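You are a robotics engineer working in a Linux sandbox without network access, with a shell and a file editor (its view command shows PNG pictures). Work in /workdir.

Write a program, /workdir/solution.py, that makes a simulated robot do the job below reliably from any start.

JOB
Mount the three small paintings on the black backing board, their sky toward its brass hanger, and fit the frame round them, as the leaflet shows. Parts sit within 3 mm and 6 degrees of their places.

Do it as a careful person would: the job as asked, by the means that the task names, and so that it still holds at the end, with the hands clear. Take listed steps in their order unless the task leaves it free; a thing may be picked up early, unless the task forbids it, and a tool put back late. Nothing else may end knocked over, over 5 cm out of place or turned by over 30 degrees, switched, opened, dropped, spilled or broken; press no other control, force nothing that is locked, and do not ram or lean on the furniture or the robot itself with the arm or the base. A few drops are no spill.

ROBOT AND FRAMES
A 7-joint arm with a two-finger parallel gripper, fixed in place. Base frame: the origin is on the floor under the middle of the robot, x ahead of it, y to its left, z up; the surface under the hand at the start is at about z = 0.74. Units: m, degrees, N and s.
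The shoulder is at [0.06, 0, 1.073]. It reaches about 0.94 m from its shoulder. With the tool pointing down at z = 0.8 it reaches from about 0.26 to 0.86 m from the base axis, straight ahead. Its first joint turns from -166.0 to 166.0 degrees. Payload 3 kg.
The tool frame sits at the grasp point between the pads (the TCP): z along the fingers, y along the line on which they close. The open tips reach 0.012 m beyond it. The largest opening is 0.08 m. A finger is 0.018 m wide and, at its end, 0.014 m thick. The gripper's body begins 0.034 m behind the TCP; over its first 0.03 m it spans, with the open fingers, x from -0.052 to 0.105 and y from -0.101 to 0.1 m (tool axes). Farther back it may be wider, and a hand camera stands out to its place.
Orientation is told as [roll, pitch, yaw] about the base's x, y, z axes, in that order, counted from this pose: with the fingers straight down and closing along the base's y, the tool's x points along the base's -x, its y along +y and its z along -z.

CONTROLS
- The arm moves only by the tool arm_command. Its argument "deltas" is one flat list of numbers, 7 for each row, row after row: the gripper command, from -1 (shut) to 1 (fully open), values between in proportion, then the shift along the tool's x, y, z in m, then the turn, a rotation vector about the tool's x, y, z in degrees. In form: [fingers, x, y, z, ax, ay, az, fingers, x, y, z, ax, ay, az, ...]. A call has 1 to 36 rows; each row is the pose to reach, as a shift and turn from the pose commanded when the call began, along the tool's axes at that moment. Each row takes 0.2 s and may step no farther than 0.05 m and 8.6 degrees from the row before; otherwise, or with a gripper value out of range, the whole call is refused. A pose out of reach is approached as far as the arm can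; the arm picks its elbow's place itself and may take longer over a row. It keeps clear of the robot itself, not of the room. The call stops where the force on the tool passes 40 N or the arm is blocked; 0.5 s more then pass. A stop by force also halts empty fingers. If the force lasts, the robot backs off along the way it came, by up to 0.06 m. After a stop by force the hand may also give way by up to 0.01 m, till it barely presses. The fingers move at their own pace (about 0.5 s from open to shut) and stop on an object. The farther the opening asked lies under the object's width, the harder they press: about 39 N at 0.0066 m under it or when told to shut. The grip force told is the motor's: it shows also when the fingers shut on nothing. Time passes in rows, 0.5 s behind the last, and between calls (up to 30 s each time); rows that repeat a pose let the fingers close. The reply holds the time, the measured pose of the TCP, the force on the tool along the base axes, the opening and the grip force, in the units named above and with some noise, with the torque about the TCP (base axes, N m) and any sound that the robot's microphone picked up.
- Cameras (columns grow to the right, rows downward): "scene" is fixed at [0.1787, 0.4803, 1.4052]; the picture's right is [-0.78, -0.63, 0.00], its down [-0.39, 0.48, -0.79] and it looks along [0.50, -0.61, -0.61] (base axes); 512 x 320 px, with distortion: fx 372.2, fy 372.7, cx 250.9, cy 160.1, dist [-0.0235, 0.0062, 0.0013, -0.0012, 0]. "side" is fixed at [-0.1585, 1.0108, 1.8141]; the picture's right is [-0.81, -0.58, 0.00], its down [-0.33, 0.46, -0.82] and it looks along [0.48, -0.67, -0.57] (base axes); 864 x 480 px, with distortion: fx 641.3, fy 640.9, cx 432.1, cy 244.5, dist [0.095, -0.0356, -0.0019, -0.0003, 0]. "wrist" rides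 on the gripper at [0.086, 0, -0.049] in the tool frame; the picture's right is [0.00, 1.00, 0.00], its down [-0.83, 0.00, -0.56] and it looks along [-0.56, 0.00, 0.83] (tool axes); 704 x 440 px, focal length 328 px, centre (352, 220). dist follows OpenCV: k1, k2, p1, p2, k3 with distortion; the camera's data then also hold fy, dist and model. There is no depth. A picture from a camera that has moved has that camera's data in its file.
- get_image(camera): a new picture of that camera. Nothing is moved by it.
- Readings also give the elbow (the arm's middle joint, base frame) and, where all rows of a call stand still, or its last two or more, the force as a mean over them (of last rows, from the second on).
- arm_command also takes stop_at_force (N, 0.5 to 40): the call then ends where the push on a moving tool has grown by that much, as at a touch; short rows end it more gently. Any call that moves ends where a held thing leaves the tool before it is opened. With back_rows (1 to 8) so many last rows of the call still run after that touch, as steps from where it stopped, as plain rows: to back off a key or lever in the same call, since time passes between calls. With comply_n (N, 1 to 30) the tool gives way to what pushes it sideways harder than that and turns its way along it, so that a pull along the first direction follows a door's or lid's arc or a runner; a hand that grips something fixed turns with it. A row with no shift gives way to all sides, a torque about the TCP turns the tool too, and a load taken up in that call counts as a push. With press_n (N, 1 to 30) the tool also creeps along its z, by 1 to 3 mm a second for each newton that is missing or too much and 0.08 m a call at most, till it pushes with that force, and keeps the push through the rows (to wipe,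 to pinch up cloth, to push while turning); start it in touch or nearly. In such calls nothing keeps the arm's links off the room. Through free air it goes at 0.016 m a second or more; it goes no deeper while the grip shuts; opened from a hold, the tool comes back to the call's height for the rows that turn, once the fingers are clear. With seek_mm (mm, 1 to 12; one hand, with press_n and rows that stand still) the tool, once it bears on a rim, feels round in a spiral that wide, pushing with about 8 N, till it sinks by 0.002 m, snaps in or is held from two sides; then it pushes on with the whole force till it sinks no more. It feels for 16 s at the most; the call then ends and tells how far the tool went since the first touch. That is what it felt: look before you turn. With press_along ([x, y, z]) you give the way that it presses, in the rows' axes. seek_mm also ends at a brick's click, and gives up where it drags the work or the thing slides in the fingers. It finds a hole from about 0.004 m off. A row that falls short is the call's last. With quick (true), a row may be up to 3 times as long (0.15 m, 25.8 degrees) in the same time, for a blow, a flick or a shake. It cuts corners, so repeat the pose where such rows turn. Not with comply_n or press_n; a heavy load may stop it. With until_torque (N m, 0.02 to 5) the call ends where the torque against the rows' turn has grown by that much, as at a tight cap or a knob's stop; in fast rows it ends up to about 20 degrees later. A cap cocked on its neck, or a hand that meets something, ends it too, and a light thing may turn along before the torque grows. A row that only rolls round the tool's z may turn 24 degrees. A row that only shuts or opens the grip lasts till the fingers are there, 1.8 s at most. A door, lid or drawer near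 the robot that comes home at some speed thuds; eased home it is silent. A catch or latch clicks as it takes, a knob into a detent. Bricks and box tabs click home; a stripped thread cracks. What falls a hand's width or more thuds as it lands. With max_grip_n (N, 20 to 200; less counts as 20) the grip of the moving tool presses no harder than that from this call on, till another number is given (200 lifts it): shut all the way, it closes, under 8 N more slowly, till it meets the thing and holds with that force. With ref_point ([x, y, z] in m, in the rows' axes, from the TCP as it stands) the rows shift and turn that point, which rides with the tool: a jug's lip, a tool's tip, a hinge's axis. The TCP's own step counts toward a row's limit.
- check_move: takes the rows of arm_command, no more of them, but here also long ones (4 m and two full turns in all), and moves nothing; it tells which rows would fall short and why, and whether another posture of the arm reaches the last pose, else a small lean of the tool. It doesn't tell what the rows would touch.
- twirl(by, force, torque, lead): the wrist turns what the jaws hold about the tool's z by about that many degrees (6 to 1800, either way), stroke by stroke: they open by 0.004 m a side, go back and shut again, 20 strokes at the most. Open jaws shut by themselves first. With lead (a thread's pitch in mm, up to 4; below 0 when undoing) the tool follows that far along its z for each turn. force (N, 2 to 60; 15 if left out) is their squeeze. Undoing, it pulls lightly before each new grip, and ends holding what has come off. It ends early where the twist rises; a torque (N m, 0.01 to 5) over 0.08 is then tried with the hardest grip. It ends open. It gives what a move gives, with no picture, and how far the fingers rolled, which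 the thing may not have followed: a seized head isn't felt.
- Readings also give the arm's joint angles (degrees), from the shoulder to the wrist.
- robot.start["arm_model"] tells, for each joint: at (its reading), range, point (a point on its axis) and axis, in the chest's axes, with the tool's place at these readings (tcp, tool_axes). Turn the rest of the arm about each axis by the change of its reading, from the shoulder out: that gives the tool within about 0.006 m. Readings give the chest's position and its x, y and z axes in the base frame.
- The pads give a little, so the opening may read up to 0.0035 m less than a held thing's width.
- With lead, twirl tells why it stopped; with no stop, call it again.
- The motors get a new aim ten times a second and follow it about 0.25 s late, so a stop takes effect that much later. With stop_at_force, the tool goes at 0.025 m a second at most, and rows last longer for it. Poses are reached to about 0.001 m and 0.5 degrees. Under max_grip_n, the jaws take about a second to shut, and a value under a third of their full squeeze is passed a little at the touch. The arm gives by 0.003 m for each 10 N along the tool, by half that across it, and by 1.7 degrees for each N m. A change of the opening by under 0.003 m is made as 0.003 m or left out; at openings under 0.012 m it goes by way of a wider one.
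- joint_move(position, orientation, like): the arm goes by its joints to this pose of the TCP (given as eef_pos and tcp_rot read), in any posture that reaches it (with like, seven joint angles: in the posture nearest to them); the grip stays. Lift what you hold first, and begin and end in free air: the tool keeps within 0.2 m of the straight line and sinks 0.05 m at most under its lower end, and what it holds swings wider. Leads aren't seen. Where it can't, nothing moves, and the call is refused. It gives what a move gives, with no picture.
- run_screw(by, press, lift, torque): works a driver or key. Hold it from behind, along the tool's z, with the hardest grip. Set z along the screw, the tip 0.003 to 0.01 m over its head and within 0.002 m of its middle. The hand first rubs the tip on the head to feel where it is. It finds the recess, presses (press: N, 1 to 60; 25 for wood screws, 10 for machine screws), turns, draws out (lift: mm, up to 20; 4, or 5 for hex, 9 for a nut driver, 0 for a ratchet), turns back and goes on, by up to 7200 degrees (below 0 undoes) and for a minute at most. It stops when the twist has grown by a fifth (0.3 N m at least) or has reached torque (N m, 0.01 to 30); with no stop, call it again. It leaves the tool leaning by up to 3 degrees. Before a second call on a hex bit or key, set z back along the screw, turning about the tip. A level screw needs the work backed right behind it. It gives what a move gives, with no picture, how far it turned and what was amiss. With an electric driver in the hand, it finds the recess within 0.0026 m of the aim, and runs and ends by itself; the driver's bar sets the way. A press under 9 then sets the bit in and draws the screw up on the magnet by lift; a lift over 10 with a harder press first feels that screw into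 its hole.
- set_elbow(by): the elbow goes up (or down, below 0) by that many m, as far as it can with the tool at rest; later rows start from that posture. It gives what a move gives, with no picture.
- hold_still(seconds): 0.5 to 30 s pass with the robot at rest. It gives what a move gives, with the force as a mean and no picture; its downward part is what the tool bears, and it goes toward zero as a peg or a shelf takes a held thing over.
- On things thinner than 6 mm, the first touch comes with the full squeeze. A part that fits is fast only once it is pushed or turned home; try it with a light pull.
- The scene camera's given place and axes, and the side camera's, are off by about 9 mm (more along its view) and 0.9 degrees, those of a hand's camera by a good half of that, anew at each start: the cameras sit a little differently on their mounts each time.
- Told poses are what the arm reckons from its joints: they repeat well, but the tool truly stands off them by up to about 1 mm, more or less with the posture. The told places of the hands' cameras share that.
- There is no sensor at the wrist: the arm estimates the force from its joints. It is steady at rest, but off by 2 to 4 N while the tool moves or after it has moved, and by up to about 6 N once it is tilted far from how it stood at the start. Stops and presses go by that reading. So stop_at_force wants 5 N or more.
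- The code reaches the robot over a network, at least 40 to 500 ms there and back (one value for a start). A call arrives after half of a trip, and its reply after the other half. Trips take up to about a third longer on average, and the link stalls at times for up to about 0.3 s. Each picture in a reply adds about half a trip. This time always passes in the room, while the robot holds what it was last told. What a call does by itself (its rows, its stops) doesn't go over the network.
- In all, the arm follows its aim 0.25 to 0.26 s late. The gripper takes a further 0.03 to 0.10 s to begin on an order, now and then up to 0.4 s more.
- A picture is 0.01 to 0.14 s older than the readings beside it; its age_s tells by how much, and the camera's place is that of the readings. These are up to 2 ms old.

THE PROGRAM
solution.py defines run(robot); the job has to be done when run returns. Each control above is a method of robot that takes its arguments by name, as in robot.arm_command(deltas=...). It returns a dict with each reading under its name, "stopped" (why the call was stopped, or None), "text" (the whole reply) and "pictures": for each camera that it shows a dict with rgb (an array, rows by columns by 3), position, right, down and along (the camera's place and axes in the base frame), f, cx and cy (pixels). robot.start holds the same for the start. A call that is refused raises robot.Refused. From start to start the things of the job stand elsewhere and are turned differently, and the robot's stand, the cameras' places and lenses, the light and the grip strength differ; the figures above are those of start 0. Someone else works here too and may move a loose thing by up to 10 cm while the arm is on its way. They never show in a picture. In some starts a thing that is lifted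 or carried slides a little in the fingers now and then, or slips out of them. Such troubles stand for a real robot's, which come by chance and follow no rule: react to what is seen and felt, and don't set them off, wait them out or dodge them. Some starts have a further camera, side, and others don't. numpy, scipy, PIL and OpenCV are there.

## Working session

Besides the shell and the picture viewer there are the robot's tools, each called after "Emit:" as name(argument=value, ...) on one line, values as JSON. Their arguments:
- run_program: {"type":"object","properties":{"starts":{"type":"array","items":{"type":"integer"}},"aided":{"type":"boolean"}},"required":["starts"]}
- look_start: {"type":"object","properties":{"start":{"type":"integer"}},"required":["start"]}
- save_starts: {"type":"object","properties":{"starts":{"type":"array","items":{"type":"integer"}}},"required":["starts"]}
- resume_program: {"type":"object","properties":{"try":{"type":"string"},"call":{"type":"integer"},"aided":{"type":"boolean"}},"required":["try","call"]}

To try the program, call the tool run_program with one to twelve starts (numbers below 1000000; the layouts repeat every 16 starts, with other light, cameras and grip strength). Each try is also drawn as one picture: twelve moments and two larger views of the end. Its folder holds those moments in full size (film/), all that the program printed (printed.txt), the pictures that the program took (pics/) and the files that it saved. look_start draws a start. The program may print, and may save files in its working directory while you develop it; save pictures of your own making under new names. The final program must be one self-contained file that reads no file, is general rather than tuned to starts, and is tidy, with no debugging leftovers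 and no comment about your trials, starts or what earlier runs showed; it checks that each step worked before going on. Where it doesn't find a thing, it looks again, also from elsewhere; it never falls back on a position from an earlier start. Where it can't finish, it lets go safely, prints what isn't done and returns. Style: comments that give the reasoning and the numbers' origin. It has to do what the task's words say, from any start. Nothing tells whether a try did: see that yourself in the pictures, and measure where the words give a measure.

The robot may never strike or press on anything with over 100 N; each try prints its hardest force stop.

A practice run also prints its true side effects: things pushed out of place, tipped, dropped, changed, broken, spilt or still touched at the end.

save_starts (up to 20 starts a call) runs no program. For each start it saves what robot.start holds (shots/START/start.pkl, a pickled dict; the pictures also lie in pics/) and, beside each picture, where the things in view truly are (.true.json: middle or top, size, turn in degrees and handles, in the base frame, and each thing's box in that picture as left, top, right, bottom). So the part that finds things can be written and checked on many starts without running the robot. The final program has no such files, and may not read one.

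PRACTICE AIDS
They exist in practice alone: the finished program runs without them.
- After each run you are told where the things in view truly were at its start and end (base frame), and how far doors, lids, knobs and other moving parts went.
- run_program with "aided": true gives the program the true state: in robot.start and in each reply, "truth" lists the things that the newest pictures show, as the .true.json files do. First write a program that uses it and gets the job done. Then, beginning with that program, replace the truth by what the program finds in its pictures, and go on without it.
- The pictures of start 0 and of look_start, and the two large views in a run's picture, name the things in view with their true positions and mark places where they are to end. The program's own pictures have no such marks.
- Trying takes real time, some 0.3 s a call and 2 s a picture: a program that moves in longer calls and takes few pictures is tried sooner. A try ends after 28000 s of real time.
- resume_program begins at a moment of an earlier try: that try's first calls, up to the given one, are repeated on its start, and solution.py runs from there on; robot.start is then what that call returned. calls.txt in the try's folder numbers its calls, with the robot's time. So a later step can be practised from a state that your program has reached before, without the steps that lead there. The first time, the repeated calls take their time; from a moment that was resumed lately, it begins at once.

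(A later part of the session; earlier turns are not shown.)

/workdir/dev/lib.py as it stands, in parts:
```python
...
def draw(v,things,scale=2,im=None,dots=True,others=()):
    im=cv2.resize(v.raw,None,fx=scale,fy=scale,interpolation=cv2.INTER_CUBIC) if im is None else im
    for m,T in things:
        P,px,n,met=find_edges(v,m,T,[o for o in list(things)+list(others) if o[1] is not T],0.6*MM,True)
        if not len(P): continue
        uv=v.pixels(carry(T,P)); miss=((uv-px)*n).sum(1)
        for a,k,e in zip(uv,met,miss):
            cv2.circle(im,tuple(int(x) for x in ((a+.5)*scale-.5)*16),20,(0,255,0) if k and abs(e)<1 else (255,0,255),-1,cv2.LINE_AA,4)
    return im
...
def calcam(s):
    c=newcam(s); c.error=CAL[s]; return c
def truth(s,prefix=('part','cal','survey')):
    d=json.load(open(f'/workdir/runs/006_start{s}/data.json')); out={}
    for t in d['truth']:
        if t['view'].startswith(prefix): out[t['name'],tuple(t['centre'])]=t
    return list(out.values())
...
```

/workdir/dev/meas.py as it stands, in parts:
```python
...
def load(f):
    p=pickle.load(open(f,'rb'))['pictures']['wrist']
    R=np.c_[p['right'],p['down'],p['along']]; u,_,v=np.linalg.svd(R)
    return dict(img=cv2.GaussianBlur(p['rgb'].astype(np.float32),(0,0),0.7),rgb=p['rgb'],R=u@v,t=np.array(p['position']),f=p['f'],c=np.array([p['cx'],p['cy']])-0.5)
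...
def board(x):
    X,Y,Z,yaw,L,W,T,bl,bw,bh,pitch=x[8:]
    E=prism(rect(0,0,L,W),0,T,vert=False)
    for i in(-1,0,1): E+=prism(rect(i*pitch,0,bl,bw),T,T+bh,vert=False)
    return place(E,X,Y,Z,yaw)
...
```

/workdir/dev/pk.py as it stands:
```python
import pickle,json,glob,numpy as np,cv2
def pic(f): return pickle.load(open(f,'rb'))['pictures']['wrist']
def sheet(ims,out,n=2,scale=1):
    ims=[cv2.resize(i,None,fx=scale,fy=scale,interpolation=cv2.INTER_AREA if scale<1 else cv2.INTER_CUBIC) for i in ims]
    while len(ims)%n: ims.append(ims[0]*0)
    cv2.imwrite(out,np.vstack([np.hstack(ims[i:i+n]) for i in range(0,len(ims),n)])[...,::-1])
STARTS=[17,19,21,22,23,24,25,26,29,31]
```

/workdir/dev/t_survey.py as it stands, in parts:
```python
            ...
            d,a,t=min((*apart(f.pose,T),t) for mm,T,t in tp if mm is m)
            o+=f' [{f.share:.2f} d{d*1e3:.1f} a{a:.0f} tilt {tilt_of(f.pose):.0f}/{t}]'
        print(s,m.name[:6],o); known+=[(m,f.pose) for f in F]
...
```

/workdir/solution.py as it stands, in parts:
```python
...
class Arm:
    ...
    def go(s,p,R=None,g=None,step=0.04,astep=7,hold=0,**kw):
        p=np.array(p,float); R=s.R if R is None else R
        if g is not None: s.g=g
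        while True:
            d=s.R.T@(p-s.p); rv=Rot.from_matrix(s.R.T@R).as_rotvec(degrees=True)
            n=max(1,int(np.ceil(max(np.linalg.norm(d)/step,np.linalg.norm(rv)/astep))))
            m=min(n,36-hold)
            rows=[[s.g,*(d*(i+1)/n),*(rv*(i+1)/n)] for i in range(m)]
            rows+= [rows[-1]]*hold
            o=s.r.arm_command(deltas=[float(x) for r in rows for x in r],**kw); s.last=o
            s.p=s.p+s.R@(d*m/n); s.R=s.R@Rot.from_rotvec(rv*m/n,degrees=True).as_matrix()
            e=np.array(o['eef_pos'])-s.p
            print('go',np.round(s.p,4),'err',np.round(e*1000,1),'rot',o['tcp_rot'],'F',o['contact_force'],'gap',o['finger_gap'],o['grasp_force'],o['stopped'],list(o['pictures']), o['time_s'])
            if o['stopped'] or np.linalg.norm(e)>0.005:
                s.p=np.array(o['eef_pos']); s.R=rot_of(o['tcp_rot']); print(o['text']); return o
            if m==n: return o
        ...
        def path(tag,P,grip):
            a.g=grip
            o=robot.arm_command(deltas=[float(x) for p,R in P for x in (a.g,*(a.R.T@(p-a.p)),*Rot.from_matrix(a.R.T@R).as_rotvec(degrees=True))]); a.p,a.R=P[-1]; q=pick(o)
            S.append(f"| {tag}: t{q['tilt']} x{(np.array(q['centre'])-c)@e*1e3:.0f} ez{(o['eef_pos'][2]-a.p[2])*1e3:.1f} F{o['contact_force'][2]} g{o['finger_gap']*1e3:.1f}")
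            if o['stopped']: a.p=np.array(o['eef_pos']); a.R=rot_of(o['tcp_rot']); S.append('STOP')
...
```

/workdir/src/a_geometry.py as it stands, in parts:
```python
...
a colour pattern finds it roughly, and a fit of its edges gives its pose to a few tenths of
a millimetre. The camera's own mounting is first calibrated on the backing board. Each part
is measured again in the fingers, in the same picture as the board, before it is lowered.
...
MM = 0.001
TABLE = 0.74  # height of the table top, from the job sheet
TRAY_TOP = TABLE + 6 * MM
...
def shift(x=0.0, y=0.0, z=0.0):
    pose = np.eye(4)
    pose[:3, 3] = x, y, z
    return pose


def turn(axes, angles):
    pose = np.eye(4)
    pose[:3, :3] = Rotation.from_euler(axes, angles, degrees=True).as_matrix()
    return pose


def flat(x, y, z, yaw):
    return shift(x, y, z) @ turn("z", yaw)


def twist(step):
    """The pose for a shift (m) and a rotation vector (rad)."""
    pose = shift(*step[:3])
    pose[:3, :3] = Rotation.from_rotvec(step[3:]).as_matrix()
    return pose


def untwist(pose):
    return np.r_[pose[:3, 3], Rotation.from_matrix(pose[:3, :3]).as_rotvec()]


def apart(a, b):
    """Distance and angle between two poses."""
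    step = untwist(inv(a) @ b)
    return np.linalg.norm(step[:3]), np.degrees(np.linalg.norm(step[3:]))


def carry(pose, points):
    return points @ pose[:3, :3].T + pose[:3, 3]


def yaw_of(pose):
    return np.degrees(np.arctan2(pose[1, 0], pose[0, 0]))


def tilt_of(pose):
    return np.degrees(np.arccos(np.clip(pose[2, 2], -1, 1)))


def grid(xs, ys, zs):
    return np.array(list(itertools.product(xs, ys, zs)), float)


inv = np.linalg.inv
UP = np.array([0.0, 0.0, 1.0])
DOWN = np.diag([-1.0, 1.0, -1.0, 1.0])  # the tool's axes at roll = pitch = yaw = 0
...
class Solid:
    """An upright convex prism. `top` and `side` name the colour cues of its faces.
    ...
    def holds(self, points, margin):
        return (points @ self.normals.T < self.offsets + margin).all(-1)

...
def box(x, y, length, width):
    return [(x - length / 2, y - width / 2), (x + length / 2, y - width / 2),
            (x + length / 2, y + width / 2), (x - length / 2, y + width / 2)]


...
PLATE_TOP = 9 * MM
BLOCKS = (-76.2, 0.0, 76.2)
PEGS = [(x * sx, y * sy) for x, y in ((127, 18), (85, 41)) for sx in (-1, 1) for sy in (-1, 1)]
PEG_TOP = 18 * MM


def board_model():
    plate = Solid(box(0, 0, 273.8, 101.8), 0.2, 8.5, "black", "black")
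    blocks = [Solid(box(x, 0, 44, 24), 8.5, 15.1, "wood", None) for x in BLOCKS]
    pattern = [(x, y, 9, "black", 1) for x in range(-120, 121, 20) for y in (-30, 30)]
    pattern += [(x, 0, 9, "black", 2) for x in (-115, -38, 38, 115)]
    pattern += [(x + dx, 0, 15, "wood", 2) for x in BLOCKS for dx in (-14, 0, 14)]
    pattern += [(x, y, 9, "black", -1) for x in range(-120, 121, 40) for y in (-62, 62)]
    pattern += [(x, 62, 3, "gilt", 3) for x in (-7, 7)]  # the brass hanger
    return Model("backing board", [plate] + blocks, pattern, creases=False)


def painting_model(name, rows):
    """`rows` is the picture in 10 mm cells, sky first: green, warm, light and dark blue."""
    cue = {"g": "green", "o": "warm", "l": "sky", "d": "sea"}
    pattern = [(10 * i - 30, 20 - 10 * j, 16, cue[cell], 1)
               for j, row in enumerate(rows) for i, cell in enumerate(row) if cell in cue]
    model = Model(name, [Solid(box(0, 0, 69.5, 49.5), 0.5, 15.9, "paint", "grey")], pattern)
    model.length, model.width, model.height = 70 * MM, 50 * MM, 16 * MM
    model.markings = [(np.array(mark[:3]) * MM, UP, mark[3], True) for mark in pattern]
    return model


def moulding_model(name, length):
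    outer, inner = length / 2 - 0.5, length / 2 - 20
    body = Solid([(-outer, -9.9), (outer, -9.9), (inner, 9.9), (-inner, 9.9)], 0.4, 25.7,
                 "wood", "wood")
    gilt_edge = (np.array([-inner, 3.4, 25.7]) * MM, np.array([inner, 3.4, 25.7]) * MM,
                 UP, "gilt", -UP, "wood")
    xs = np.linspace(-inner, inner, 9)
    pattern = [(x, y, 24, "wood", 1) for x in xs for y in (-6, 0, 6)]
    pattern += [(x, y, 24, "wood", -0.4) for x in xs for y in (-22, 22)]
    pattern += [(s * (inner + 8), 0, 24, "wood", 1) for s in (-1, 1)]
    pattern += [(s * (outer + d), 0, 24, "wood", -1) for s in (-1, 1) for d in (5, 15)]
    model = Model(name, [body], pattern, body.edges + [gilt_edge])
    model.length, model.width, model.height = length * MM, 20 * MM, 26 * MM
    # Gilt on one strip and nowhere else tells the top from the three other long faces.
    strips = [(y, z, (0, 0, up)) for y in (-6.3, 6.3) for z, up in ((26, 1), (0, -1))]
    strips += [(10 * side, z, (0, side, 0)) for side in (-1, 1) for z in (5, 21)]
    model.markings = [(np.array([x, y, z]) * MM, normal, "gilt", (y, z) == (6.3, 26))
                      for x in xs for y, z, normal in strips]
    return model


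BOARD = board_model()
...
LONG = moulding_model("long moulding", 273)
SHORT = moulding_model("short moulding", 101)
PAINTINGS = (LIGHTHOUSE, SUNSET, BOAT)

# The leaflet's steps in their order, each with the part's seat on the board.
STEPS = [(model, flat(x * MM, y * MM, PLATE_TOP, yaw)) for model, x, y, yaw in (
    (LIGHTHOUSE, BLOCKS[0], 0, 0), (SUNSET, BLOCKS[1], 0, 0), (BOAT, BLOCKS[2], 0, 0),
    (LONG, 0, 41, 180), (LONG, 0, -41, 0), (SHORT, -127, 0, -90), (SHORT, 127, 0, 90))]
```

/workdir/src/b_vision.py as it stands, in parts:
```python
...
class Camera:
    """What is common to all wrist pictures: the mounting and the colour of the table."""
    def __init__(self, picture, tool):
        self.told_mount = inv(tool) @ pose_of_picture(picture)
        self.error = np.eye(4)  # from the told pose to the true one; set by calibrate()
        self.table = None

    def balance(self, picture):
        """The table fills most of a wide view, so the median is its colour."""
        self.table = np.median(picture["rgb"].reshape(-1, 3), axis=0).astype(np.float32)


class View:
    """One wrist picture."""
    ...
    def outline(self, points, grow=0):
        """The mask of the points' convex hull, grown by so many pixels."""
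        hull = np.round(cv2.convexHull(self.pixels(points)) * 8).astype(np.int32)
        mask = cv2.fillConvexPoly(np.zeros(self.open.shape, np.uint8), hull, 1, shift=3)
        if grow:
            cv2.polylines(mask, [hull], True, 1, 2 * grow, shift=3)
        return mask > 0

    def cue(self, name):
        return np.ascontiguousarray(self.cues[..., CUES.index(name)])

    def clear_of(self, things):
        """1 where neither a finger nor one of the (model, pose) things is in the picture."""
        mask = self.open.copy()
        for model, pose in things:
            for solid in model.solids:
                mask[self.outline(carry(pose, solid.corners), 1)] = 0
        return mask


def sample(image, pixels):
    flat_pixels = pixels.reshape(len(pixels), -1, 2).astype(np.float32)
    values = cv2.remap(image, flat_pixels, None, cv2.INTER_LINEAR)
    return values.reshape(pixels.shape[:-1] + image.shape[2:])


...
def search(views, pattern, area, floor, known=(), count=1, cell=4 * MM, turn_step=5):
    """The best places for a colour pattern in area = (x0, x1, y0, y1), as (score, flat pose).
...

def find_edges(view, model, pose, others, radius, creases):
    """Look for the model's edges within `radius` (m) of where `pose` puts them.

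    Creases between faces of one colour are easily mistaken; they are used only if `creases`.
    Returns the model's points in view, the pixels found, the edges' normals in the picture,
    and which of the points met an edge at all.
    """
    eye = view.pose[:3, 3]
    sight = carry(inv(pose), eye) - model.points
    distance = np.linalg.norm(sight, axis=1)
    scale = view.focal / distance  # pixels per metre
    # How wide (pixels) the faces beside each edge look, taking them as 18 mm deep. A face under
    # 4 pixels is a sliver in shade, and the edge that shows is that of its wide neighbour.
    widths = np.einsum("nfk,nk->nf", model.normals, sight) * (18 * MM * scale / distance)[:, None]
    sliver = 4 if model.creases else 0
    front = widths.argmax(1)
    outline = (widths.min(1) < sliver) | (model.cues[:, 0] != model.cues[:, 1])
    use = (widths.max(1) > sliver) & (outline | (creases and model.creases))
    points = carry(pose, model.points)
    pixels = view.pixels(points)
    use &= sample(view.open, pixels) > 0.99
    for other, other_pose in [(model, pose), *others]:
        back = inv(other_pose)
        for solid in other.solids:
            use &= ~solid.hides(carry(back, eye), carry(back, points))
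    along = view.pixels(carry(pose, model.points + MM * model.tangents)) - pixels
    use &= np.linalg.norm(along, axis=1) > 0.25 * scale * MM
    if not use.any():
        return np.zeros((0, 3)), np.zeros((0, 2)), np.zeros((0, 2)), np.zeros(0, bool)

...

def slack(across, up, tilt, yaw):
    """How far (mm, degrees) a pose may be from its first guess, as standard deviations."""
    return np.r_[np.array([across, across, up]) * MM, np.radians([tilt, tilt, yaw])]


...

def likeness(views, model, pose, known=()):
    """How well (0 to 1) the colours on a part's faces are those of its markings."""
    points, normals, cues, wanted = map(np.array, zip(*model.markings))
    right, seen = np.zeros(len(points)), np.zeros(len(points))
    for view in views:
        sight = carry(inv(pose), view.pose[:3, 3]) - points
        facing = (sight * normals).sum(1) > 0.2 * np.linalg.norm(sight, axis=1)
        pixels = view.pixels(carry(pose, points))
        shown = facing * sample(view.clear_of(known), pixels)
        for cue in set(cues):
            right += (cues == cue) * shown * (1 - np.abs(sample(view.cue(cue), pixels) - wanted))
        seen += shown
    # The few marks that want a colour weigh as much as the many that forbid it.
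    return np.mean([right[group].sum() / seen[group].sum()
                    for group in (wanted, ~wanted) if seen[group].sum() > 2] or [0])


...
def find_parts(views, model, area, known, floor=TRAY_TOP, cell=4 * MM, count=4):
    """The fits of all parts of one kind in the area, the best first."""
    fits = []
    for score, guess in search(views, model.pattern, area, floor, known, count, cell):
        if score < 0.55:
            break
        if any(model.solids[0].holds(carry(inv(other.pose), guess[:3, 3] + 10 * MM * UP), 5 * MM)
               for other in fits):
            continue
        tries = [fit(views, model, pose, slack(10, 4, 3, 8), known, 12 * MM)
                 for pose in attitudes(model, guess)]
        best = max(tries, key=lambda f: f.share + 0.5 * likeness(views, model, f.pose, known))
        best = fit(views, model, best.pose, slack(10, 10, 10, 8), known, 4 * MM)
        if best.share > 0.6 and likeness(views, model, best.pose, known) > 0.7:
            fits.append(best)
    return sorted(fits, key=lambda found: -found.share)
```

```bash
cd /workdir; python - <<'E'
s=open('src/a_geometry.py').read()
s=s.replace("box(0, 0, 273.8, 101.8), 0.2, 8.5","box(0, 0, 274.1, 102), 0.2, 8.4").replace("box(x, 0, 44, 24), 8.5, 15.1","box(x, 0, 43.7, 23.7), 8.4, 15.2").replace("(-76.2, 0.0, 76.2)","(-76, 0, 76)")
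s=s.replace("0.5, 15.9,","0.5, 16,").replace("(-inner, 9.9)], 0.4, 25.7,","(-inner, 9.9)], 0.5, 25.9,").replace("3.4, 25.7]","3.4, 25.9]")
s=s.replace("outer, inner = length / 2 - 0.5, length / 2 - 20","outer, inner = length / 2 - 0.5, length / 2 - 20.1")
s=s.replace('''PEGS = [(x * sx, y * sy) for x, y in ((127, 18), (85, 41)) for sx in (-1, 1) for sy in (-1, 1)]
PEG_TOP = 18 * MM
''','''PEG_HEIGHT = 9 * MM  # above the plate; the blocks stand 7 mm high
PEGS = [Solid(box(x * sx, y * sy, 9, 9), 9, 18, "wood", None)  # 6 mm thick, with a margin
        for x, y in ((127, 18), (85, 41)) for sx in (-1, 1) for sy in (-1, 1)]
''')
s=s.replace('''# The leaflet's steps''','''# The leaflet stands like a tent, 420 mm wide, 193 mm deep and 265 mm high. Its origin is the
# middle of its front foot, and +y points to its back.
LEAFLET = Solid([(0, 0), (193, 0), (96, 265)], -210, 210, "paper", None)
LEAFLET_AXES = turn("xz", (90, 90))
LEAFLET_PATTERN = [(x, y, 0, "paper", weight) for x in range(-200, 201, 25)
                   for y, weight in ((10, 1), (-10, -1))]
LEAFLET_PATTERN += [(x, 10, 0, "paper", -2) for x in (-230, 230)]

# The leaflet's steps''')
open('src/a_geometry.py','w').write(s)

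s=open('src/b_vision.py').read()
a=s.index("def slack("); b=s.index("def likeness")
s=s[:a]+'''def slack(shifts, turns):
    """How far (mm, degrees) a pose may be from its first guess, along the thing's own axes."""
    return np.r_[np.broadcast_to(shifts, 3) * MM, np.radians(np.broadcast_to(turns, 3))]


def lying(pose, across, up, tilt, yaw):
    """The slack of a thing that rests on something, whichever of its faces is down."""
    upward = pose[2, :3] ** 2
    return slack(across + (up - across) * upward, tilt + (yaw - tilt) * upward)


Fit = collections.namedtuple("Fit", "pose share")  # share: of edge points within a pixel


def fit(views, model, guess, spread, others=(), radius=8 * MM, riders=(), calibrate=False):
    """Move the model until its edges lie on those in the pictures (Gauss-Newton, robust).

    `others` are things that may hide it, `riders` things that sit on it and move with it.
    With `calibrate`, the camera's mounting error is fitted along with the pose.
    """
    pose, camera = guess.copy(), views[0].camera
    error_before = camera.error
    firm = 1 / np.r_[spread, slack(10, 1.5) if calibrate else slack(1e-6, 1e-6)] ** 2
    members = [(model, np.eye(4)), *riders]
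    radii = [radius]
    while radii[-1] > 0.7 * MM:
        radii.append(radii[-1] * 0.6)
    for radius in radii + radii[-1:]:
        things = [(member, pose @ place) for member, place in members] + list(others)
        edges = [(view, place, *find_edges(view, member, pose @ place, things, radius))
                 for view in views for member, place in members]
        for _ in range(4):
            slopes, misses, weights = [], [], []
            for view, place, points, pixels, normal, met in edges:
                points, to_camera = carry(place, points), inv(view.pose) @ pose
                seen = carry(to_camera, points)
                scale = view.focal / seen[:, 2]
                miss = ((seen[:, :2] * scale[:, None] + view.centre - pixels) * normal).sum(1)
                slope = scale[:, None] * np.c_[normal, -(normal * seen[:, :2]).sum(1) / seen[:, 2]]
                own = slope @ to_camera[:3, :3]
                slopes.append(np.c_[own, np.cross(points, own), -slope, np.cross(slope, seen)])
                misses.append(np.where(met, miss, 99))
                weights.append(met / (1 + (miss / np.maximum(0.5, 0.35 * radius * scale)) ** 2))
            slope, miss, weight = map(np.concatenate, (slopes, misses, weights))
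            off = np.r_[untwist(inv(guess) @ pose), untwist(inv(error_before) @ camera.error)]
            step = -np.linalg.solve((slope.T * weight) @ slope + np.diag(firm),
                                    slope.T @ (weight * miss) + firm * off)
            pose = pose @ twist(step[:6])
            if calibrate:
                camera.error = camera.error @ twist(step[6:])
    return Fit(pose, (np.abs(miss) < 1.0).sum() / max(len(miss), 20))


'''+s[b:]
s=s.replace("def find_edges(view, model, pose, others, radius, creases):","def find_edges(view, model, pose, things, radius):")
s=s.replace("they are used only if `creases`.","they are used only when close.")
s=s.replace("(outline | (creases and model.creases))","(outline | (radius < 2.5 * MM and model.creases))")
s=s.replace("in [(model, pose), *others]:","in things:")
s=s.replace("fit(views, model, pose, slack(10, 4, 3, 8), known, 12 * MM)","fit(views, model, pose, lying(pose, 10, 4, 3, 8), known, 12 * MM)")
s=s.replace("slack(10, 10, 10, 8), known, 4 * MM)","slack(10, 8), known, 4 * MM)")
open('src/b_vision.py','w').write(s)
s=open('dev/lib.py').read()
s=s.replace("find_edges(v,m,T,[o for o in list(things)+list(others) if o[1] is not T],0.6*MM,True)","find_edges(v,m,T,list(things)+list(others),0.6*MM)")
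open('dev/lib.py','w').write(s)
E
cat > src/c_arm.py <<'E'
# --------------------------------------------------------------------------- the arm

class Trouble(Exception):
    """A step went wrong in a way that a fresh look and another try may mend."""


SHOULDER = np.array([0.06, 0.0, 1.073])
FINGERTIP = 11.5 * MM  # beyond the TCP


def azimuth(point):
    return np.degrees(np.arctan2(point[1], point[0] - SHOULDER[0]))


def wrist_turn(tool):
    """The tool's yaw from the arm's own direction; the last joint allows -119 to 209."""
    _, _, z, w = Rotation.from_matrix((tool @ DOWN)[:3, :3]).as_quat()
    return (2 * np.degrees(np.arctan2(z, w)) - azimuth(tool[:3, 3]) + 135) % 360 - 135


def reachable(tool):
    """A quick test from the arm's build, to sort out poses before check_move is asked.

    The wrist lies 0.207 m behind the TCP and 0.088 m off the tool's axis, and at most 0.719 m
    from the shoulder. Stretched that far the arm is slow to settle, so 12 mm are kept in hand.
    """
    flange = tool[:3, 3] - 0.207 * tool[:3, 2]
    x, y, z = tool[:3, :3].T @ (SHOULDER - flange)
    return (np.hypot(np.hypot(x, y) - 0.088, z) < 0.707 and np.hypot(*flange[:2]) > 0.33
            and -115 < wrist_turn(tool) < 205)


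def between(start, goal, shares):
    """Poses on the straight way; the tool turns the way round that the last joint allows."""
    ends = []
    for pose in (start, goal):
        yaw = wrist_turn(pose) + azimuth(pose[:3, 3])
        ends.append(np.r_[pose[:3, 3], yaw, untwist(turn("z", -yaw) @ pose @ DOWN)[3:]])
    states = [ends[0] + (ends[1] - ends[0]) * share for share in shares]
    return [flat(*state[:4]) @ twist(np.r_[0, 0, 0, state[4:]]) @ DOWN for state in states]


def way_length(start, goal):
    """Distance and angle along the way that between() takes."""
    poses = between(start, goal, np.linspace(0, 1, 5))
    return np.sum([apart(a, b) for a, b in zip(poses, poses[1:])], axis=0)


def aim(target, distance, yaw, down):
    """The tool pose whose camera looks at the target, `down` degrees below the level."""
    tool = turn("yz", (down - 56, yaw)) @ DOWN  # with the fingers upright it looks 56 down
    eye = np.array([0.086, 0, -0.049]) + distance * np.array([-0.56, 0, 0.83])
    return shift(*(np.asarray(target) - carry(tool, eye))) @ tool


def finger_points(gap):
    """Points 3 mm apart on both fingertips, and on the fingers' outer faces."""
    tip = grid(np.linspace(-9, 9, 7), np.linspace(0, 14, 6), (FINGERTIP / MM,))
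    back = np.array([(x, 14 + (12 - z) * 0.28, z) for x in (-9, 0, 9) for z in (6, 0, -6, -12)])
    points = np.r_[tip, back] * MM + (0, gap / 2, 0)
    return np.r_[points, points * (1, -1, 1)]


# The underside of the gripper's body as the job sheet gives it, then the wrist behind it.
BODY = np.r_[grid(np.linspace(-52, 105, 8), np.linspace(-100, 100, 11), (-34,)),
             grid((-52, 105), (-100, 0, 100), (-100,)),
             grid((-65, 0, 65), (-65, 0, 65), (-160, -230))] * MM


class Arm:
    """Moves, grip and pictures, with the latest readings."""

    def __init__(self, robot):
        self.robot, self.grip, self.load = robot, 1.0, None
        self.read(robot.start)
        self.camera = Camera(robot.start["pictures"]["wrist"], self.tool)

    def read(self, reply):
        self.tool = shift(*reply["eef_pos"]) @ turn("xyz", reply["tcp_rot"]) @ DOWN
        self.gap = reply["finger_gap"]

    def rows(self, poses):
        steps = [untwist(inv(self.tool) @ pose) for pose in poses]
        return [float(value) for step in steps
                for value in (self.grip, *step[:3], *np.degrees(step[3:]))]

    def send(self, poses, **options):
        reply = self.robot.arm_command(deltas=self.rows(poses), **options)
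        self.read(reply)
        if self.load and self.gap < self.load.width - 4 * MM:
            name, self.load = self.load.name, None
            raise Trouble(f"the {name} slipped out of the fingers")
        return reply["stopped"]

    def can_go(self, *goals):
        """Whether check_move finds the straight ways through these poses in reach."""
        poses = [pose for a, b in zip((self.tool, *goals), goals)
                 for pose in between(a, b, (0.25, 0.5, 0.75, 1))]
        try:
            return "every row is in reach" in self.robot.check_move(deltas=self.rows(poses))["text"]
        except self.robot.Refused:
            return False

    def move(self, goal):
        """Through free air, easing in and out; more gently with a part in the fingers."""
        pace = (0.03, 6.5) if self.load else (0.045, 8.0)  # m and degrees a row, at the fastest
        needed = 1.5 * (way_length(self.tool, goal) / pace).max()  # easing peaks at 1.5 x the mean
        calls = int(needed / 32) + 1
        shares = np.linspace(0, 1, int(needed / calls) + 3)[1:]
        for stage in between(self.tool, goal, np.arange(1, calls + 1) / calls):
            poses = between(self.tool, stage, shares ** 2 * (3 - 2 * shares))
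            stopped = self.send(poses + [stage])  # the repeated row lets the arm settle
            distance, angle = apart(self.tool, stage)
            if stopped or distance > 6 * MM or angle > 3:
                raise Trouble(f"the arm did not get through ({stopped or 'out of reach'})")

    def feel(self, goal, force=8, step=1.5 * MM):
        """Toward the goal until something pushes back with `force` N; tells if it did."""
        count = int(min(apart(self.tool, goal)[0] / step, 35)) + 1
        poses = between(self.tool, goal, np.arange(1, count + 1) / count)
        return bool(self.send(poses, stop_at_force=force))

    def open_to(self, gap):
        self.grip, self.load = float(np.clip(gap / 0.04 - 1, -1, 1)), None
        self.send([self.tool] * 2)

    def rise(self, height):
        self.move(shift(z=height) @ self.tool)

    def picture(self):
        return self.robot.get_image(camera="wrist")["pictures"]["wrist"]

    def look(self):
        return View(self.camera, self.picture(), self.gap)


E
cat > src/d_job.py <<'E'
# --------------------------------------------------------------------------- the job

WORK_AREA = (0.25, 0.98, -0.75, 0.75)  # all that the arm can reach of the table
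CLEAR = TABLE + 0.05  # nothing on the table but the leaflet stands higher than 37 mm
TROUBLES = 14  # so many setbacks are put up with before the job is given up

# A way to take a part: the tool's pose in the part's frame, and the opening to come down with.
Grasp = collections.namedtuple("Grasp", "cost tool gap")


def grasps(model):
    """All the ways to take a part across its width, with what speaks against each."""
    painting = model in PAINTINGS
    reach = model.length / 2 - (15 if painting else 30) * MM  # the pads stay off corners and mitres
    # A seated moulding stands only 10 mm above the paintings, and the inner finger has to stay
    # in that step. The deeper grasp is for moving a moulding to a better place.
    depths = (12 * MM,) if painting else (8.5 * MM, 16 * MM)
    alongs = np.linspace(-reach, reach, 11 if painting else 5 if model is SHORT else 9)
    for along, flip, lean, depth, play in itertools.product(
            alongs, (0, 180), (0, -8, 8, -16, 16, -25, 25, -35, -45), depths, (6 * MM, 3 * MM)):
        tip = FINGERTIP * np.cos(np.radians(lean)) + 9 * MM * np.sin(np.radians(abs(lean)))
        tool = flat(along, 0, model.height - depth + tip, flip) @ turn("y", lean) @ DOWN
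        cost = abs(lean) / 15 + abs(along) / model.length * 3 + (play < 5 * MM) * 0.5
        if abs(lean) > 16 and depth < 10 * MM:
            continue  # only a corner of each pad would hold
        yield Grasp(cost, tool, model.width + 2 * play)


def seen_free(views, points, masks):
    """For each point, whether some picture shows free ground behind it."""
    return np.max([sample(mask * view.open, view.pixels(points))
                   for view, mask in zip(views, masks)], axis=0) > 0.5


class Job:
    def __init__(self, robot):
        self.arm = Arm(robot)
        self.board = None  # the board's pose
        self.leaflet = None  # the leaflet's pose
        self.seated = {}  # step number: the part's measured pose on the board
        self.loose = []  # (model, pose) of the parts that lie about
        self.wide = []  # the latest wide views
        self.hold = None  # the pose of the held part in the tool's frame
        self.failed = []  # tool poses at which a grasp has failed

    # ---- what is where

    def riders(self):
        return [(STEPS[step][0], place) for step, place in self.seated.items()]

    def assembly(self):
        return [(BOARD, self.board)] + [(model, self.board @ at) for model, at in self.riders()]

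    def held(self, view):
        return [(self.arm.load, view.tool @ self.hold)] if self.arm.load else []

    def clear_of_leaflet(self, tool):
        points = BODY
        if self.arm.load:
            points = np.r_[points, carry(self.hold, self.arm.load.corners)]
        return self.leaflet is None or not LEAFLET.holds(
            carry(inv(self.leaflet @ LEAFLET_AXES) @ tool, points), 12 * MM).any()

    def go(self, goal):
        """Move through free air. If the leaflet is in the way, turn nearer to the robot."""
        start = self.arm.tool
        for back in (0, 0.06, 0.12, 0.18, 0.24):
            stops = [shift(-back) @ start, shift(-back) @ goal, goal] if back else [goal]
            if all(self.clear_of_leaflet(pose) for a, b in zip([start] + stops, stops)
                   for pose in between(a, b, np.linspace(0.05, 1, 20))):
                for stop in stops:
                    self.arm.move(stop)
                return
        raise Trouble("the leaflet is in the way")

    def look_at(self, target, distance, down, turn_by=0):
        """A picture of the target; a flatter one if the arm can't get above it."""
        for lower in range(0, 41, 4):
            tool = aim(target, distance, azimuth(target) + turn_by, down - lower)
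            if reachable(tool) and self.clear_of_leaflet(tool):
                self.go(tool)
                break
        return self.arm.look()

    def find_board(self, views, hidden=()):
        """Search the whole table for the board, with whatever sits on it by now."""
        pattern = [mark for mark in BOARD.pattern if not any(
            model.solids[0].holds(carry(inv(at), np.array([*mark[:2], 17]) * MM), 6 * MM)
            for model, at in self.riders())]
        for model, at in self.riders():
            pattern += [(*np.round(carry(at, np.array(mark[:3]) * MM) / MM)[:2], mark[2] + 9,
                         *mark[3:]) for mark in model.pattern if mark[4] > 0]
        (score, guess), = search(views, pattern, WORK_AREA, TABLE, hidden)
        found = fit(views, BOARD, guess, lying(guess, 20, 0.02, 0.01, 10), hidden, 12 * MM,
                    self.riders())
        if score > 0.7 and found.share > 0.6:
            self.board = found.pose
            return True
        return False

    def seek_board(self):
        for x, y in ((0.64, 0), (0.62, -0.3), (0.62, 0.3), (0.48, 0)):
            self.go(aim((x, y, TABLE), 0.55, 0, 72))
            picture = self.arm.picture()
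            if self.arm.camera.table is None:
                self.arm.camera.balance(picture)
            view = View(self.arm.camera, picture, self.arm.gap)
            if self.find_board([view], self.held(view)):
                return view
        raise Trouble("the backing board was not found")

    def track_board(self, views, hidden=()):
        """Refit the board near its last pose; tells whether it was still there."""
        guess = flat(*self.board[:2, 3], TABLE, yaw_of(self.board))
        found = fit(views, BOARD, guess, lying(guess, 2, 0.05, 0.01, 1), hidden, 5 * MM,
                    self.riders())
        if found.share > 0.6:
            self.board = found.pose
        return found.share > 0.6

    def calibrate(self):
        """Find how the camera really sits: seen from all round, the board must stay put."""
        view = self.seek_board()
        x, y = self.board[:2, 3]
        (score, self.leaflet), = search([view], LEAFLET_PATTERN, (x, x + 0.35, y - 0.2, y + 0.2),
                                        TABLE)
        if score < 0.5:  # unseen: leave it as much room as the work allows
            self.leaflet = flat(x + 0.2, y, TABLE, -90)
        views = [self.look_at(self.board[:3, 3], 0.24, down, by)
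                 for by, down in ((-90, 56), (180, 66), (90, 56), (0, 75))]
        found = fit(views, BOARD, self.board, lying(self.board, 20, 0.02, 0.01, 5),
                    radius=20 * MM, calibrate=True)
        if found.share < 0.85:
            self.arm.camera.error = np.eye(4)
            raise Trouble("the board moved while the camera was calibrated")
        self.board = found.pose
        self.arm.camera.calibrated = True

    def survey(self, wanted):
        """Find the loose parts; if the wanted one doesn't show, look closer, patch by patch."""
        x, y = self.board[:2, 3]
        self.wide = [self.look_at((x + 0.01, y + side, TABLE), 0.5, 72) for side in (-0.27, 0.27)]
        self.loose = []
        for model in (*PAINTINGS, LONG, SHORT):
            self.loose += [(model, found.pose) for found in
                           find_parts(self.wide, model, WORK_AREA, self.assembly() + self.loose)]
        patches = [(x, y)] + [(px, y + dy) for dy in (-0.2, -0.45, 0.2, 0.45) for px in (0.45, 0.72)]
        for px, py in patches:
            if any(model is wanted for model, _ in self.loose):
                return
            views = [self.look_at((px, py + side, TABLE), 0.3, down)
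                     for side, down in ((-0.05, 60), (0.05, 76))]
            area = (px - 0.2, px + 0.2, py - 0.2, py + 0.2)
            for floor in TRAY_TOP + np.array([0, 14, 28]) * MM:  # it may lie on other parts
                fits = find_parts(views, wanted, area, self.assembly() + self.loose, floor, 3 * MM)
                self.loose += [(wanted, found.pose) for found in fits]
        if not any(model is wanted for model, _ in self.loose):
            raise Trouble(f"no loose {wanted.name} was found")

    def inspect(self, step):
        """Measure which parts sit in their places, up to and including this step."""
        for _ in range(2):
            # Two views, apart both along and across the board, give every edge its height.
            views = [self.look_at(carry(self.board, np.array([along, 0, 0.015])), 0.25, down)
                     for along, down in ((-0.06, 56), (0.06, 78))]
            nominal = {i: (model, self.board @ self.seated.get(i, seat))
                       for i, (model, seat) in enumerate(STEPS) if i <= step or i in self.seated}
            if self.track_board(views, [nominal[i] for i in nominal if i not in self.seated]):
                break
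            self.seek_board()
        else:
            raise Trouble("the board could not be measured")
        for i in nominal:
            model, seat = STEPS[i]
            others = [(BOARD, self.board)] + [nominal[j] for j in nominal if j != i]
            found = fit(views, model, self.board @ seat, slack(3, 3), others, 3 * MM)
            place = inv(self.board) @ found.pose
            # The job allows 3 mm and 6 degrees; the measure itself may be off by half a mm.
            middle = shift(z=model.height / 2)
            distance, angle = apart(place @ middle, seat @ middle)
            if (found.share > 0.6 and distance < 2.4 * MM and angle < 4
                    and likeness(views, model, found.pose) > 0.7):
                self.seated[i] = place
            else:
                self.seated.pop(i, None)

    # ---- taking a part

    def can_mount(self, step, hold):
        """Whether the hand, holding the part so, has the reach and room to seat it."""
        model, seat = STEPS[step]
        tool = self.board @ seat @ inv(hold)
        if not reachable(tool) or tilt_of(tool @ DOWN) > 20:
            return False
        # One end has to be in the picture, which stops 80 mm from the TCP, to fix it lengthwise.
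        if carry(hold, model.corners)[:, 0].max() > 0.088:
            return False
        hand = np.r_[finger_points(model.width + 8 * MM), BODY]
        points = carry(shift(z=2 * MM) @ seat @ inv(hold), hand)  # it may be let go 2 mm early
        return points[:, 2].min() > PLATE_TOP + 2 * MM and not (
            any(peg.holds(points, 0).any() for peg in PEGS)
            or any(other.solids[0].holds(carry(inv(at), points), 0).any()
                   for other, at in self.riders()))

    def choose_grasp(self, step, pose, views):
        """The best grasp of the part at `pose`; one that can also mount it, if there is one."""
        model = STEPS[step][0]
        masks = [np.maximum(1 - np.maximum(view.cue("wood"), view.cue("paint")),
                            view.outline(carry(pose, model.corners), 1)) for view in views]
        choices = []
        for grasp in grasps(model):
            tool = pose @ grasp.tool
            if not (reachable(tool) and reachable(shift(z=0.05) @ tool)
                    and self.clear_of_leaflet(tool)):
                continue
            points = carry(tool, np.r_[finger_points(grasp.gap), finger_points(grasp.gap + 3 * MM),
                                       BODY])
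            if points[:, 2].min() < TRAY_TOP + 1.5 * MM - 6 * MM * (pose[2, 3] < TABLE + 3 * MM):
                continue
            low = points[points[:, 2] < CLEAR - 12 * MM]
            blocked = (~seen_free(views, low, masks)).sum() if len(low) else 0
            cost = grasp.cost + min(0.5 * blocked, 10) + 0.02 * blocked
            cost += abs(wrist_turn(tool) - 45) / 300
            cost += 3 * sum(np.all(np.less(apart(tool, other), (8 * MM, 12))) for other in self.failed)
            if not self.can_mount(step, inv(grasp.tool)):
                cost += 6 - 100 * (model.height - grasp.tool[2, 3])  # then the deeper the better
            choices.append(grasp._replace(cost=cost))
        for grasp in sorted(choices, key=lambda choice: choice.cost)[:12]:
            if self.arm.can_go(shift(z=0.05) @ pose @ grasp.tool, pose @ grasp.tool):
                return grasp
        raise Trouble(f"the {model.name} is out of reach")

    def examine(self, model, pose):
        """Two close views from either side of a loose part; it may have been moved meanwhile."""
        for _ in range(3):
            middle = carry(pose, model.height / 2 * UP)
            distance = 0.3 if model is LONG else 0.22
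            across = np.cross(UP, middle - SHOULDER)
            across *= 0.05 / np.linalg.norm(across)
            views = [self.look_at(middle + side * across, distance, down)
                     for side, down in ((-1, 54), (1, 76))]
            x, y = middle[:2]
            fits = find_parts(views, model, (x - 0.13, x + 0.13, y - 0.13, y + 0.13),
                              self.assembly() + [part for part in self.loose if part[0] is not model],
                              max(carry(pose, model.corners)[:, 2].min(), TRAY_TOP), 3 * MM)
            if not fits:
                break
            moved, pose = min(((apart(found.pose, pose)[0], found.pose) for found in fits),
                              key=lambda pair: pair[0])
            if moved < 0.04:
                return pose, views
        raise Trouble(f"the {model.name} is not where it was")

    def take(self, step, pose, views):
        """Grip the part and lift it clear."""
        model, arm = STEPS[step][0], self.arm
        grasp = self.choose_grasp(step, pose, views)
        self.go(shift(z=0.05) @ pose @ grasp.tool)
        view = arm.look()
        others = self.assembly() + self.loose
        if fit([view], model, pose, slack(0.5, 0.5), others, 2 * MM).share < 0.6:
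            raise Trouble(f"the {model.name} has been moved")
        pose = fit(views + [view], model, pose, slack(3, 3), others, 2 * MM).pose
        tool = pose @ grasp.tool
        arm.open_to(grasp.gap)
        arm.move(pose @ shift(z=0.022) @ grasp.tool)
        self.failed.append(tool)
        if arm.feel(tool, step=3 * MM) and apart(arm.tool, tool)[0] > 2.5 * MM:
            raise Trouble(f"the fingers met something beside the {model.name}")
        arm.open_to(0)
        if abs(arm.gap - model.width + 0.7 * MM) > 2 * MM:  # the pads give by 0.7 mm
            raise Trouble(f"the grip on the {model.name} reads {arm.gap / MM:.0f} mm")
        self.failed.pop()
        arm.load, self.hold = model, inv(grasp.tool)
        self.lift()
        self.measure_hold(arm.look())

    def lift(self):
        """Straight up, until the part and the hand are above all that lies about."""
        points = np.r_[carry(self.hold, self.arm.load.corners), BODY]
        self.arm.rise(max(CLEAR - carry(self.arm.tool, points)[:, 2].min(), 2 * MM))

    def measure_hold(self, view):
        """See how the part sits in the fingers; it can only slide and swing between the pads."""
        model, spread = self.arm.load, slack((6, 1, 4), (1, 6, 1))
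        best = fit([view], model, view.tool @ self.hold, spread, radius=3 * MM)
        if best.share < 0.75:
            guesses = [view.tool @ shift(x, 0, z) @ turn("y", swing) @ self.hold for x, z, swing in
                       itertools.product((0, -8 * MM, 8 * MM), (0, 4 * MM), (0, -8, 8, -18, 18))]
            best = max([best] + [fit([view], model, guess, spread, radius=5 * MM)
                                 for guess in guesses], key=lambda found: found.share)
        if best.share < 0.55:
            raise Trouble(f"the {model.name} can't be made out in the fingers")
        self.hold = inv(view.tool) @ best.pose

    # ---- putting it down

    def set_aside(self, step):
        """Lay the held part on free, level ground from where it can be taken for mounting."""
        model, arm = self.arm.load, self.arm
        x, y = model.length / 2 + 0.02, model.width / 2 + 0.03  # with room for the fingers
        footprint = grid(np.linspace(-x, x, 15), np.linspace(-y, y, 7), (0,))
        grounds = [(TABLE, [view.cue("table") for view in self.wide]),
                   (TRAY_TOP, [view.cue("tray") for view in self.wide])]
        here = arm.tool @ self.hold
        choices = []
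        for x, y, yaw, (floor, masks) in itertools.product(
                np.arange(0.4, 0.71, 0.03), np.arange(-0.51, 0.52, 0.03), range(0, 360, 30), grounds):
            place = flat(x, y, floor, yaw)
            tool = place @ inv(self.hold)
            if np.hypot(x, y) < 0.72 and reachable(tool) and self.clear_of_leaflet(tool):
                hand = carry(tool, BODY)
                points = np.r_[carry(place, footprint), hand[hand[:, 2] < CLEAR - 12 * MM]]
                distance, angle = way_length(arm.tool, tool)
                awkward = abs((yaw - azimuth((x, y)) + 45) % 180 - 90) / 400
                choices.append((distance + angle / 600 + awkward
                                + 0.05 * (~seen_free(self.wide, points, masks)).sum(), place))
        for _, place in sorted(choices, key=lambda choice: choice[0])[:12]:
            above = shift(z=max(CLEAR, here[2, 3]) - place[2, 3]) @ place @ inv(self.hold)
            if arm.can_go(above, place @ inv(self.hold)):
                self.go(above)
                self.measure_hold(arm.look())
                arm.move(shift(z=0.015) @ place @ inv(self.hold))
                self.let_go()
                return place
        raise Trouble(f"there is no room to lay the {model.name} down")

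    def let_go(self):
        """Lower the held part until it rests on whatever is below, and open."""
        arm = self.arm
        low = carry(arm.tool @ self.hold, arm.load.corners)[:, 2].min()
        arm.feel(shift(z=TABLE - 2 * MM - low) @ arm.tool, 6, 2 * MM)
        arm.open_to(arm.gap + 8 * MM)
        arm.rise(0.05)

    def line_up(self, step, offset):
        """Bring the part to an offset from its seat, measuring it and the board in one picture."""
        arm, seat = self.arm, STEPS[step][1]
        for _ in range(4):
            self.go(self.board @ seat @ offset @ inv(self.hold))
            view = arm.look()
            self.measure_hold(view)
            if not self.track_board([view], self.held(view)):
                self.lift()
                if not self.find_board([view], self.held(view)):
                    self.seek_board()
                raise_by = True
            if not self.can_mount(step, self.hold):
                return False
            error = apart(view.tool @ self.hold, self.board @ seat @ offset)
            if error[0] < 1.5 * MM and error[1] < 1:
                return True
        return True

    def mount(self, step):
        """Seat the held part and let go; False if it has to be taken anew for that."""
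        model, seat = STEPS[step]
        arm = self.arm
        # A short moulding comes down 4 mm outside its place, clear of the long ones' mitres.
        outside = -4 * MM if model is SHORT else 0
        for _ in range(3):
            if not (self.can_mount(step, self.hold)
                    and self.line_up(step, shift(0, outside, CLEAR - TABLE - PLATE_TOP))
                    and self.line_up(step, shift(0, outside, PEG_HEIGHT + 4 * MM))):
                self.lift()
                return False
            goal = self.board @ seat @ inv(self.hold)
            for _ in range(2):
                arm.move(shift(z=PEG_HEIGHT + 2 * MM) @ goal)
            arm.feel(shift(z=-1.5 * MM) @ goal)
            if arm.tool[2, 3] - goal[2, 3] < 2.5 * MM:  # on a peg or block it stops 7 mm higher
                arm.open_to(arm.gap + 8 * MM)
                arm.rise(0.05)
                return True
            self.lift()
        return False

    # ---- the whole

    def do_step(self, step):
        model, seat = STEPS[step]
        if not any(kind is model for kind, _ in self.loose):
            self.survey(model)
        # Of two like mouldings, take the one that lies upright and nearer to this seat.
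        index = min((i for i, (kind, _) in enumerate(self.loose) if kind is model), key=lambda i: (
            tilt_of(self.loose[i][1]) > 45, apart(self.loose[i][1], self.board @ seat)[0]))
        pose = self.loose.pop(index)[1]
        for _ in range(4):
            self.arm.open_to(0.08)
            pose, views = self.examine(model, pose)
            if tilt_of(pose) > 45:
                pose = self.stand_up(model, pose, views)
                continue
            self.take(step, pose, views)
            if self.mount(step):
                break
            pose = self.set_aside(step)
        self.arm.open_to(0.08)
        self.inspect(step)
        if step not in self.seated:
            raise Trouble(f"the {model.name} does not sit in its place")

    def stand_up(self, model, pose, views):
        raise Trouble(f"the {model.name} lies on its side")

    def free_hand(self):
        """After a setback: lay down what is held, open without sweeping anything away, rise."""
        arm = self.arm
        if arm.load:
            self.let_go()
        elif arm.tool[2, 3] < CLEAR + 0.02:
            arm.open_to(arm.gap + 4 * MM)
            arm.rise(0.05)
        arm.open_to(0.08)

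    def open_steps(self):
        return [step for step in range(len(STEPS)) if step not in self.seated]

    def work(self):
        for troubles in range(TROUBLES):
            try:
                self.free_hand()
                if not self.arm.camera.calibrated:
                    self.calibrate()
                elif self.open_steps():
                    self.loose = []
                    self.inspect(self.open_steps()[0])
                while self.open_steps():
                    self.do_step(self.open_steps()[0])
                return
            except Trouble as trouble:
                print(f"Setback: {trouble}.")


def run(robot):
    job = Job(robot)
    job.work()
    try:
        job.free_hand()
        job.go(aim((0.55, 0, TABLE), 0.4, 0, 56))
    except Trouble as trouble:
        print(f"Could not draw the hand back: {trouble}.")
    for step in job.open_steps():
        print(f"Not done: the {STEPS[step][0].name} is not in its place.")
    if not job.open_steps():
        print("Done: the paintings and the frame sit in their places.")
E
python - <<'E'
s=open('/workdir/src/b_vision.py').read()
s=s.replace('''        self.error = np.eye(4)  # from the told pose to the true one; set by calibrate()
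''','''        self.error = np.eye(4)  # from the told pose to the true one
        self.calibrated = False
''')
open('/workdir/src/b_vision.py','w').write(s)
E
cat > src/z_debug.py <<'E'


# ======== DEV ONLY ========
import time as _t, pickle as _pk, traceback as _tb
_print = print
_LOG = open('log.txt', 'w'); _N = [0, 0, 0.0]; _VIEWS = []
def log(*a): _print(f'[{_N[0]} t{_N[2]:.0f}]', *a, file=_LOG, flush=True)
def print(*a): _print(f'[{_N[0]}]', *a); log('PRINT', *a)
def show(T): return f'({T[0,3]*1e3:.1f},{T[1,3]*1e3:.1f},{T[2,3]*1e3:.1f}) y{yaw_of(T):.1f} t{tilt_of(T):.1f}'
def rel(T): u = untwist(T); return f'{np.round(u[:3]*1e3,1)} {np.round(np.degrees(u[3:]),1)}'
class _Robot:
    def __init__(s, r): s.r = r; s.start = r.start; s.Refused = r.Refused
    def __getattr__(s, n):
        def f(**k):
            o = getattr(s.r, n)(**k); _N[0] += 1; _N[2] = o.get('time_s', _N[2])
            if n == 'arm_command':
                log('  arm', len(k['deltas'])//7, {a: b for a, b in k.items() if a != 'deltas'} or '', o['eef_pos'], o['tcp_rot'], 'F', o['contact_force'], 'gap', o['finger_gap'], o['stopped'] or '', 'elbow z', o['elbow'][2], [l for l in o['text'].split('\n') if 'sound' in l or 'reach' in l] or '')
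            elif n == 'check_move' and 'every row' not in o['text']: log('  check', o['text'][:300].replace('\n', ' '))
            return o
        return f
_vi = View.__init__
def _v(s, camera, picture, gap):
    _vi(s, camera, picture, gap); s.n = _N[0]
    _pk.dump(dict(picture=picture, gap=gap, error=camera.error, table=camera.table, mount=camera.told_mount), open(f'v{s.n:03d}.pkl', 'wb'))
View.__init__ = _v
_fit = fit; _FITS = []
def fit(views, model, guess, spread, others=(), radius=8*MM, riders=(), calibrate=False):
    f = _fit(views, model, guess, spread, others, radius, riders, calibrate)
    _FITS.append(dict(call=_N[0], views=[v.n for v in views], model=model.name, guess=guess, spread=spread, radius=radius, pose=f.pose, share=f.share, others=[(m.name, p) for m, p in others], riders=[(m.name, p) for m, p in riders]))
    if radius < 11*MM or model is BOARD: log(f'    fit#{len(_FITS)-1}', model.name[:6], [v.n for v in views], f'{f.share:.2f}', show(f.pose), 'd', rel(inv(guess) @ f.pose))
    return f
def _wrap(name, after=None):
    g = getattr(Job, name)
    def f(s, *a):
        log('>', name, *[x.name if isinstance(x, Model) else x for x in a if isinstance(x, (int, Model))]); r = g(s, *a)
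        if after: log('<', name, after(s, r, *a))
        return r
    setattr(Job, name, f)
_wrap('calibrate', lambda s, r: f'cam {rel(s.arm.camera.error)} board {show(s.board)} leaflet {show(s.leaflet)}')
_wrap('survey', lambda s, r, w: '; '.join(m.name[:6] + show(p) for m, p in s.loose))
_wrap('inspect', lambda s, r, st: '; '.join(f'{i}:{rel(inv(STEPS[i][1]) @ p)}' for i, p in s.seated.items()))
_wrap('choose_grasp', lambda s, r, *a: f'cost {r.cost:.1f} {rel(r.tool @ DOWN)} gap {r.gap}')
_wrap('measure_hold', lambda s, r, v: rel(inv(s.hold) @ DOWN))
for _n in ('examine', 'take', 'mount', 'set_aside', 'do_step', 'seek_board', 'stand_up'): _wrap(_n)
_run = run
def run(robot):
    t0 = _t.process_time()
    try: _run(_Robot(robot))
    except Exception: print(_tb.format_exc())
    finally: _pk.dump(_FITS, open('fits.pkl', 'wb')); print(f'time {_N[2]:.0f} cpu {_t.process_time()-t0:.0f}')
E
cat > dev/build.sh <<'E'
#!/bin/bash
# build.sh [final]
cd /workdir; if [ "$1" = final ]; then cat src/[a-y]_*.py > solution.py; else cat src/[a-z]_*.py > solution.py; fi; python -m py_compile solution.py && wc -l solution.py
E
chmod +x dev/build.sh; dev/build.sh
cat > /tmp/t.py <<'E'
import sys; sys.path.insert(0,'/workdir/dev')
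from lib import *
for s in STARTS:
    c=calcam(s); v=view(c,f'runs/006_start{s}/first.pkl'); tr=truth(s,('',))
    x,y=[t for t in tr if t['name']=='backing board'][0]['centre'][:2]
    (sc,T),=search([v],LEAFLET_PATTERN,(x,x+.35,y-.2,y+.2),TABLE); L=[t for t in tr if 'leaflet' in t['name']]
    print(s,round(sc,2),show(T@shift(y=.0965)),L and (L[0]['centre'],L[0]['yaw']), np.round(carry(T@LEAFLET_AXES,LEAFLET.corners).mean(0),3))
E
python /tmp/t.py
```

```text
1175 solution.py
17 0.99 (901.5,-156.0,740.0) yaw -90.0 tilt 0.0 ([0.9, -0.141, 0.873], -93.0) [ 0.901 -0.156  0.828]
19 0.87 (1010.1,-20.4,740.0) yaw -95.0 tilt 0.0 ([1.004, -0.057, 0.873], -93.0) [ 1.01  -0.02   0.828]
21 0.62 (1002.1,-180.4,740.0) yaw -95.0 tilt 0.0 ([1.006, -0.173, 0.873], -93.0) [ 1.002 -0.18   0.828]
22 0.88 (960.5,-202.0,740.0) yaw -90.0 tilt 0.0 ([0.956, -0.209, 0.873], -92.0) [ 0.96  -0.202  0.828]
23 1.0 (898.5,138.0,740.0) yaw -90.0 tilt 0.0 ([0.895, 0.143, 0.873], -89.0) [0.898 0.138 0.828]
24 0.82 (998.1,-164.4,740.0) yaw -95.0 tilt 0.0 ([1.0, -0.15, 0.873], -92.0) [ 0.998 -0.164  0.828]
25 0.75 (956.1,-86.6,740.0) yaw -85.0 tilt 0.0 ([0.954, -0.091, 0.873], -87.0) [ 0.956 -0.087  0.828]
26 0.85 (902.1,293.6,740.0) yaw -95.0 tilt 0.0 ([0.9, 0.276, 0.873], -93.0) [0.902 0.294 0.828]
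29 0.98 (905.1,188.6,740.0) yaw -95.0 tilt 0.0 ([0.904, 0.181, 0.873], -93.0) [0.905 0.189 0.828]
31 1.0 (906.5,-48.0,740.0) yaw -90.0 tilt 0.0 ([0.906, -0.041, 0.873], -92.0) [ 0.906 -0.048  0.828]
```

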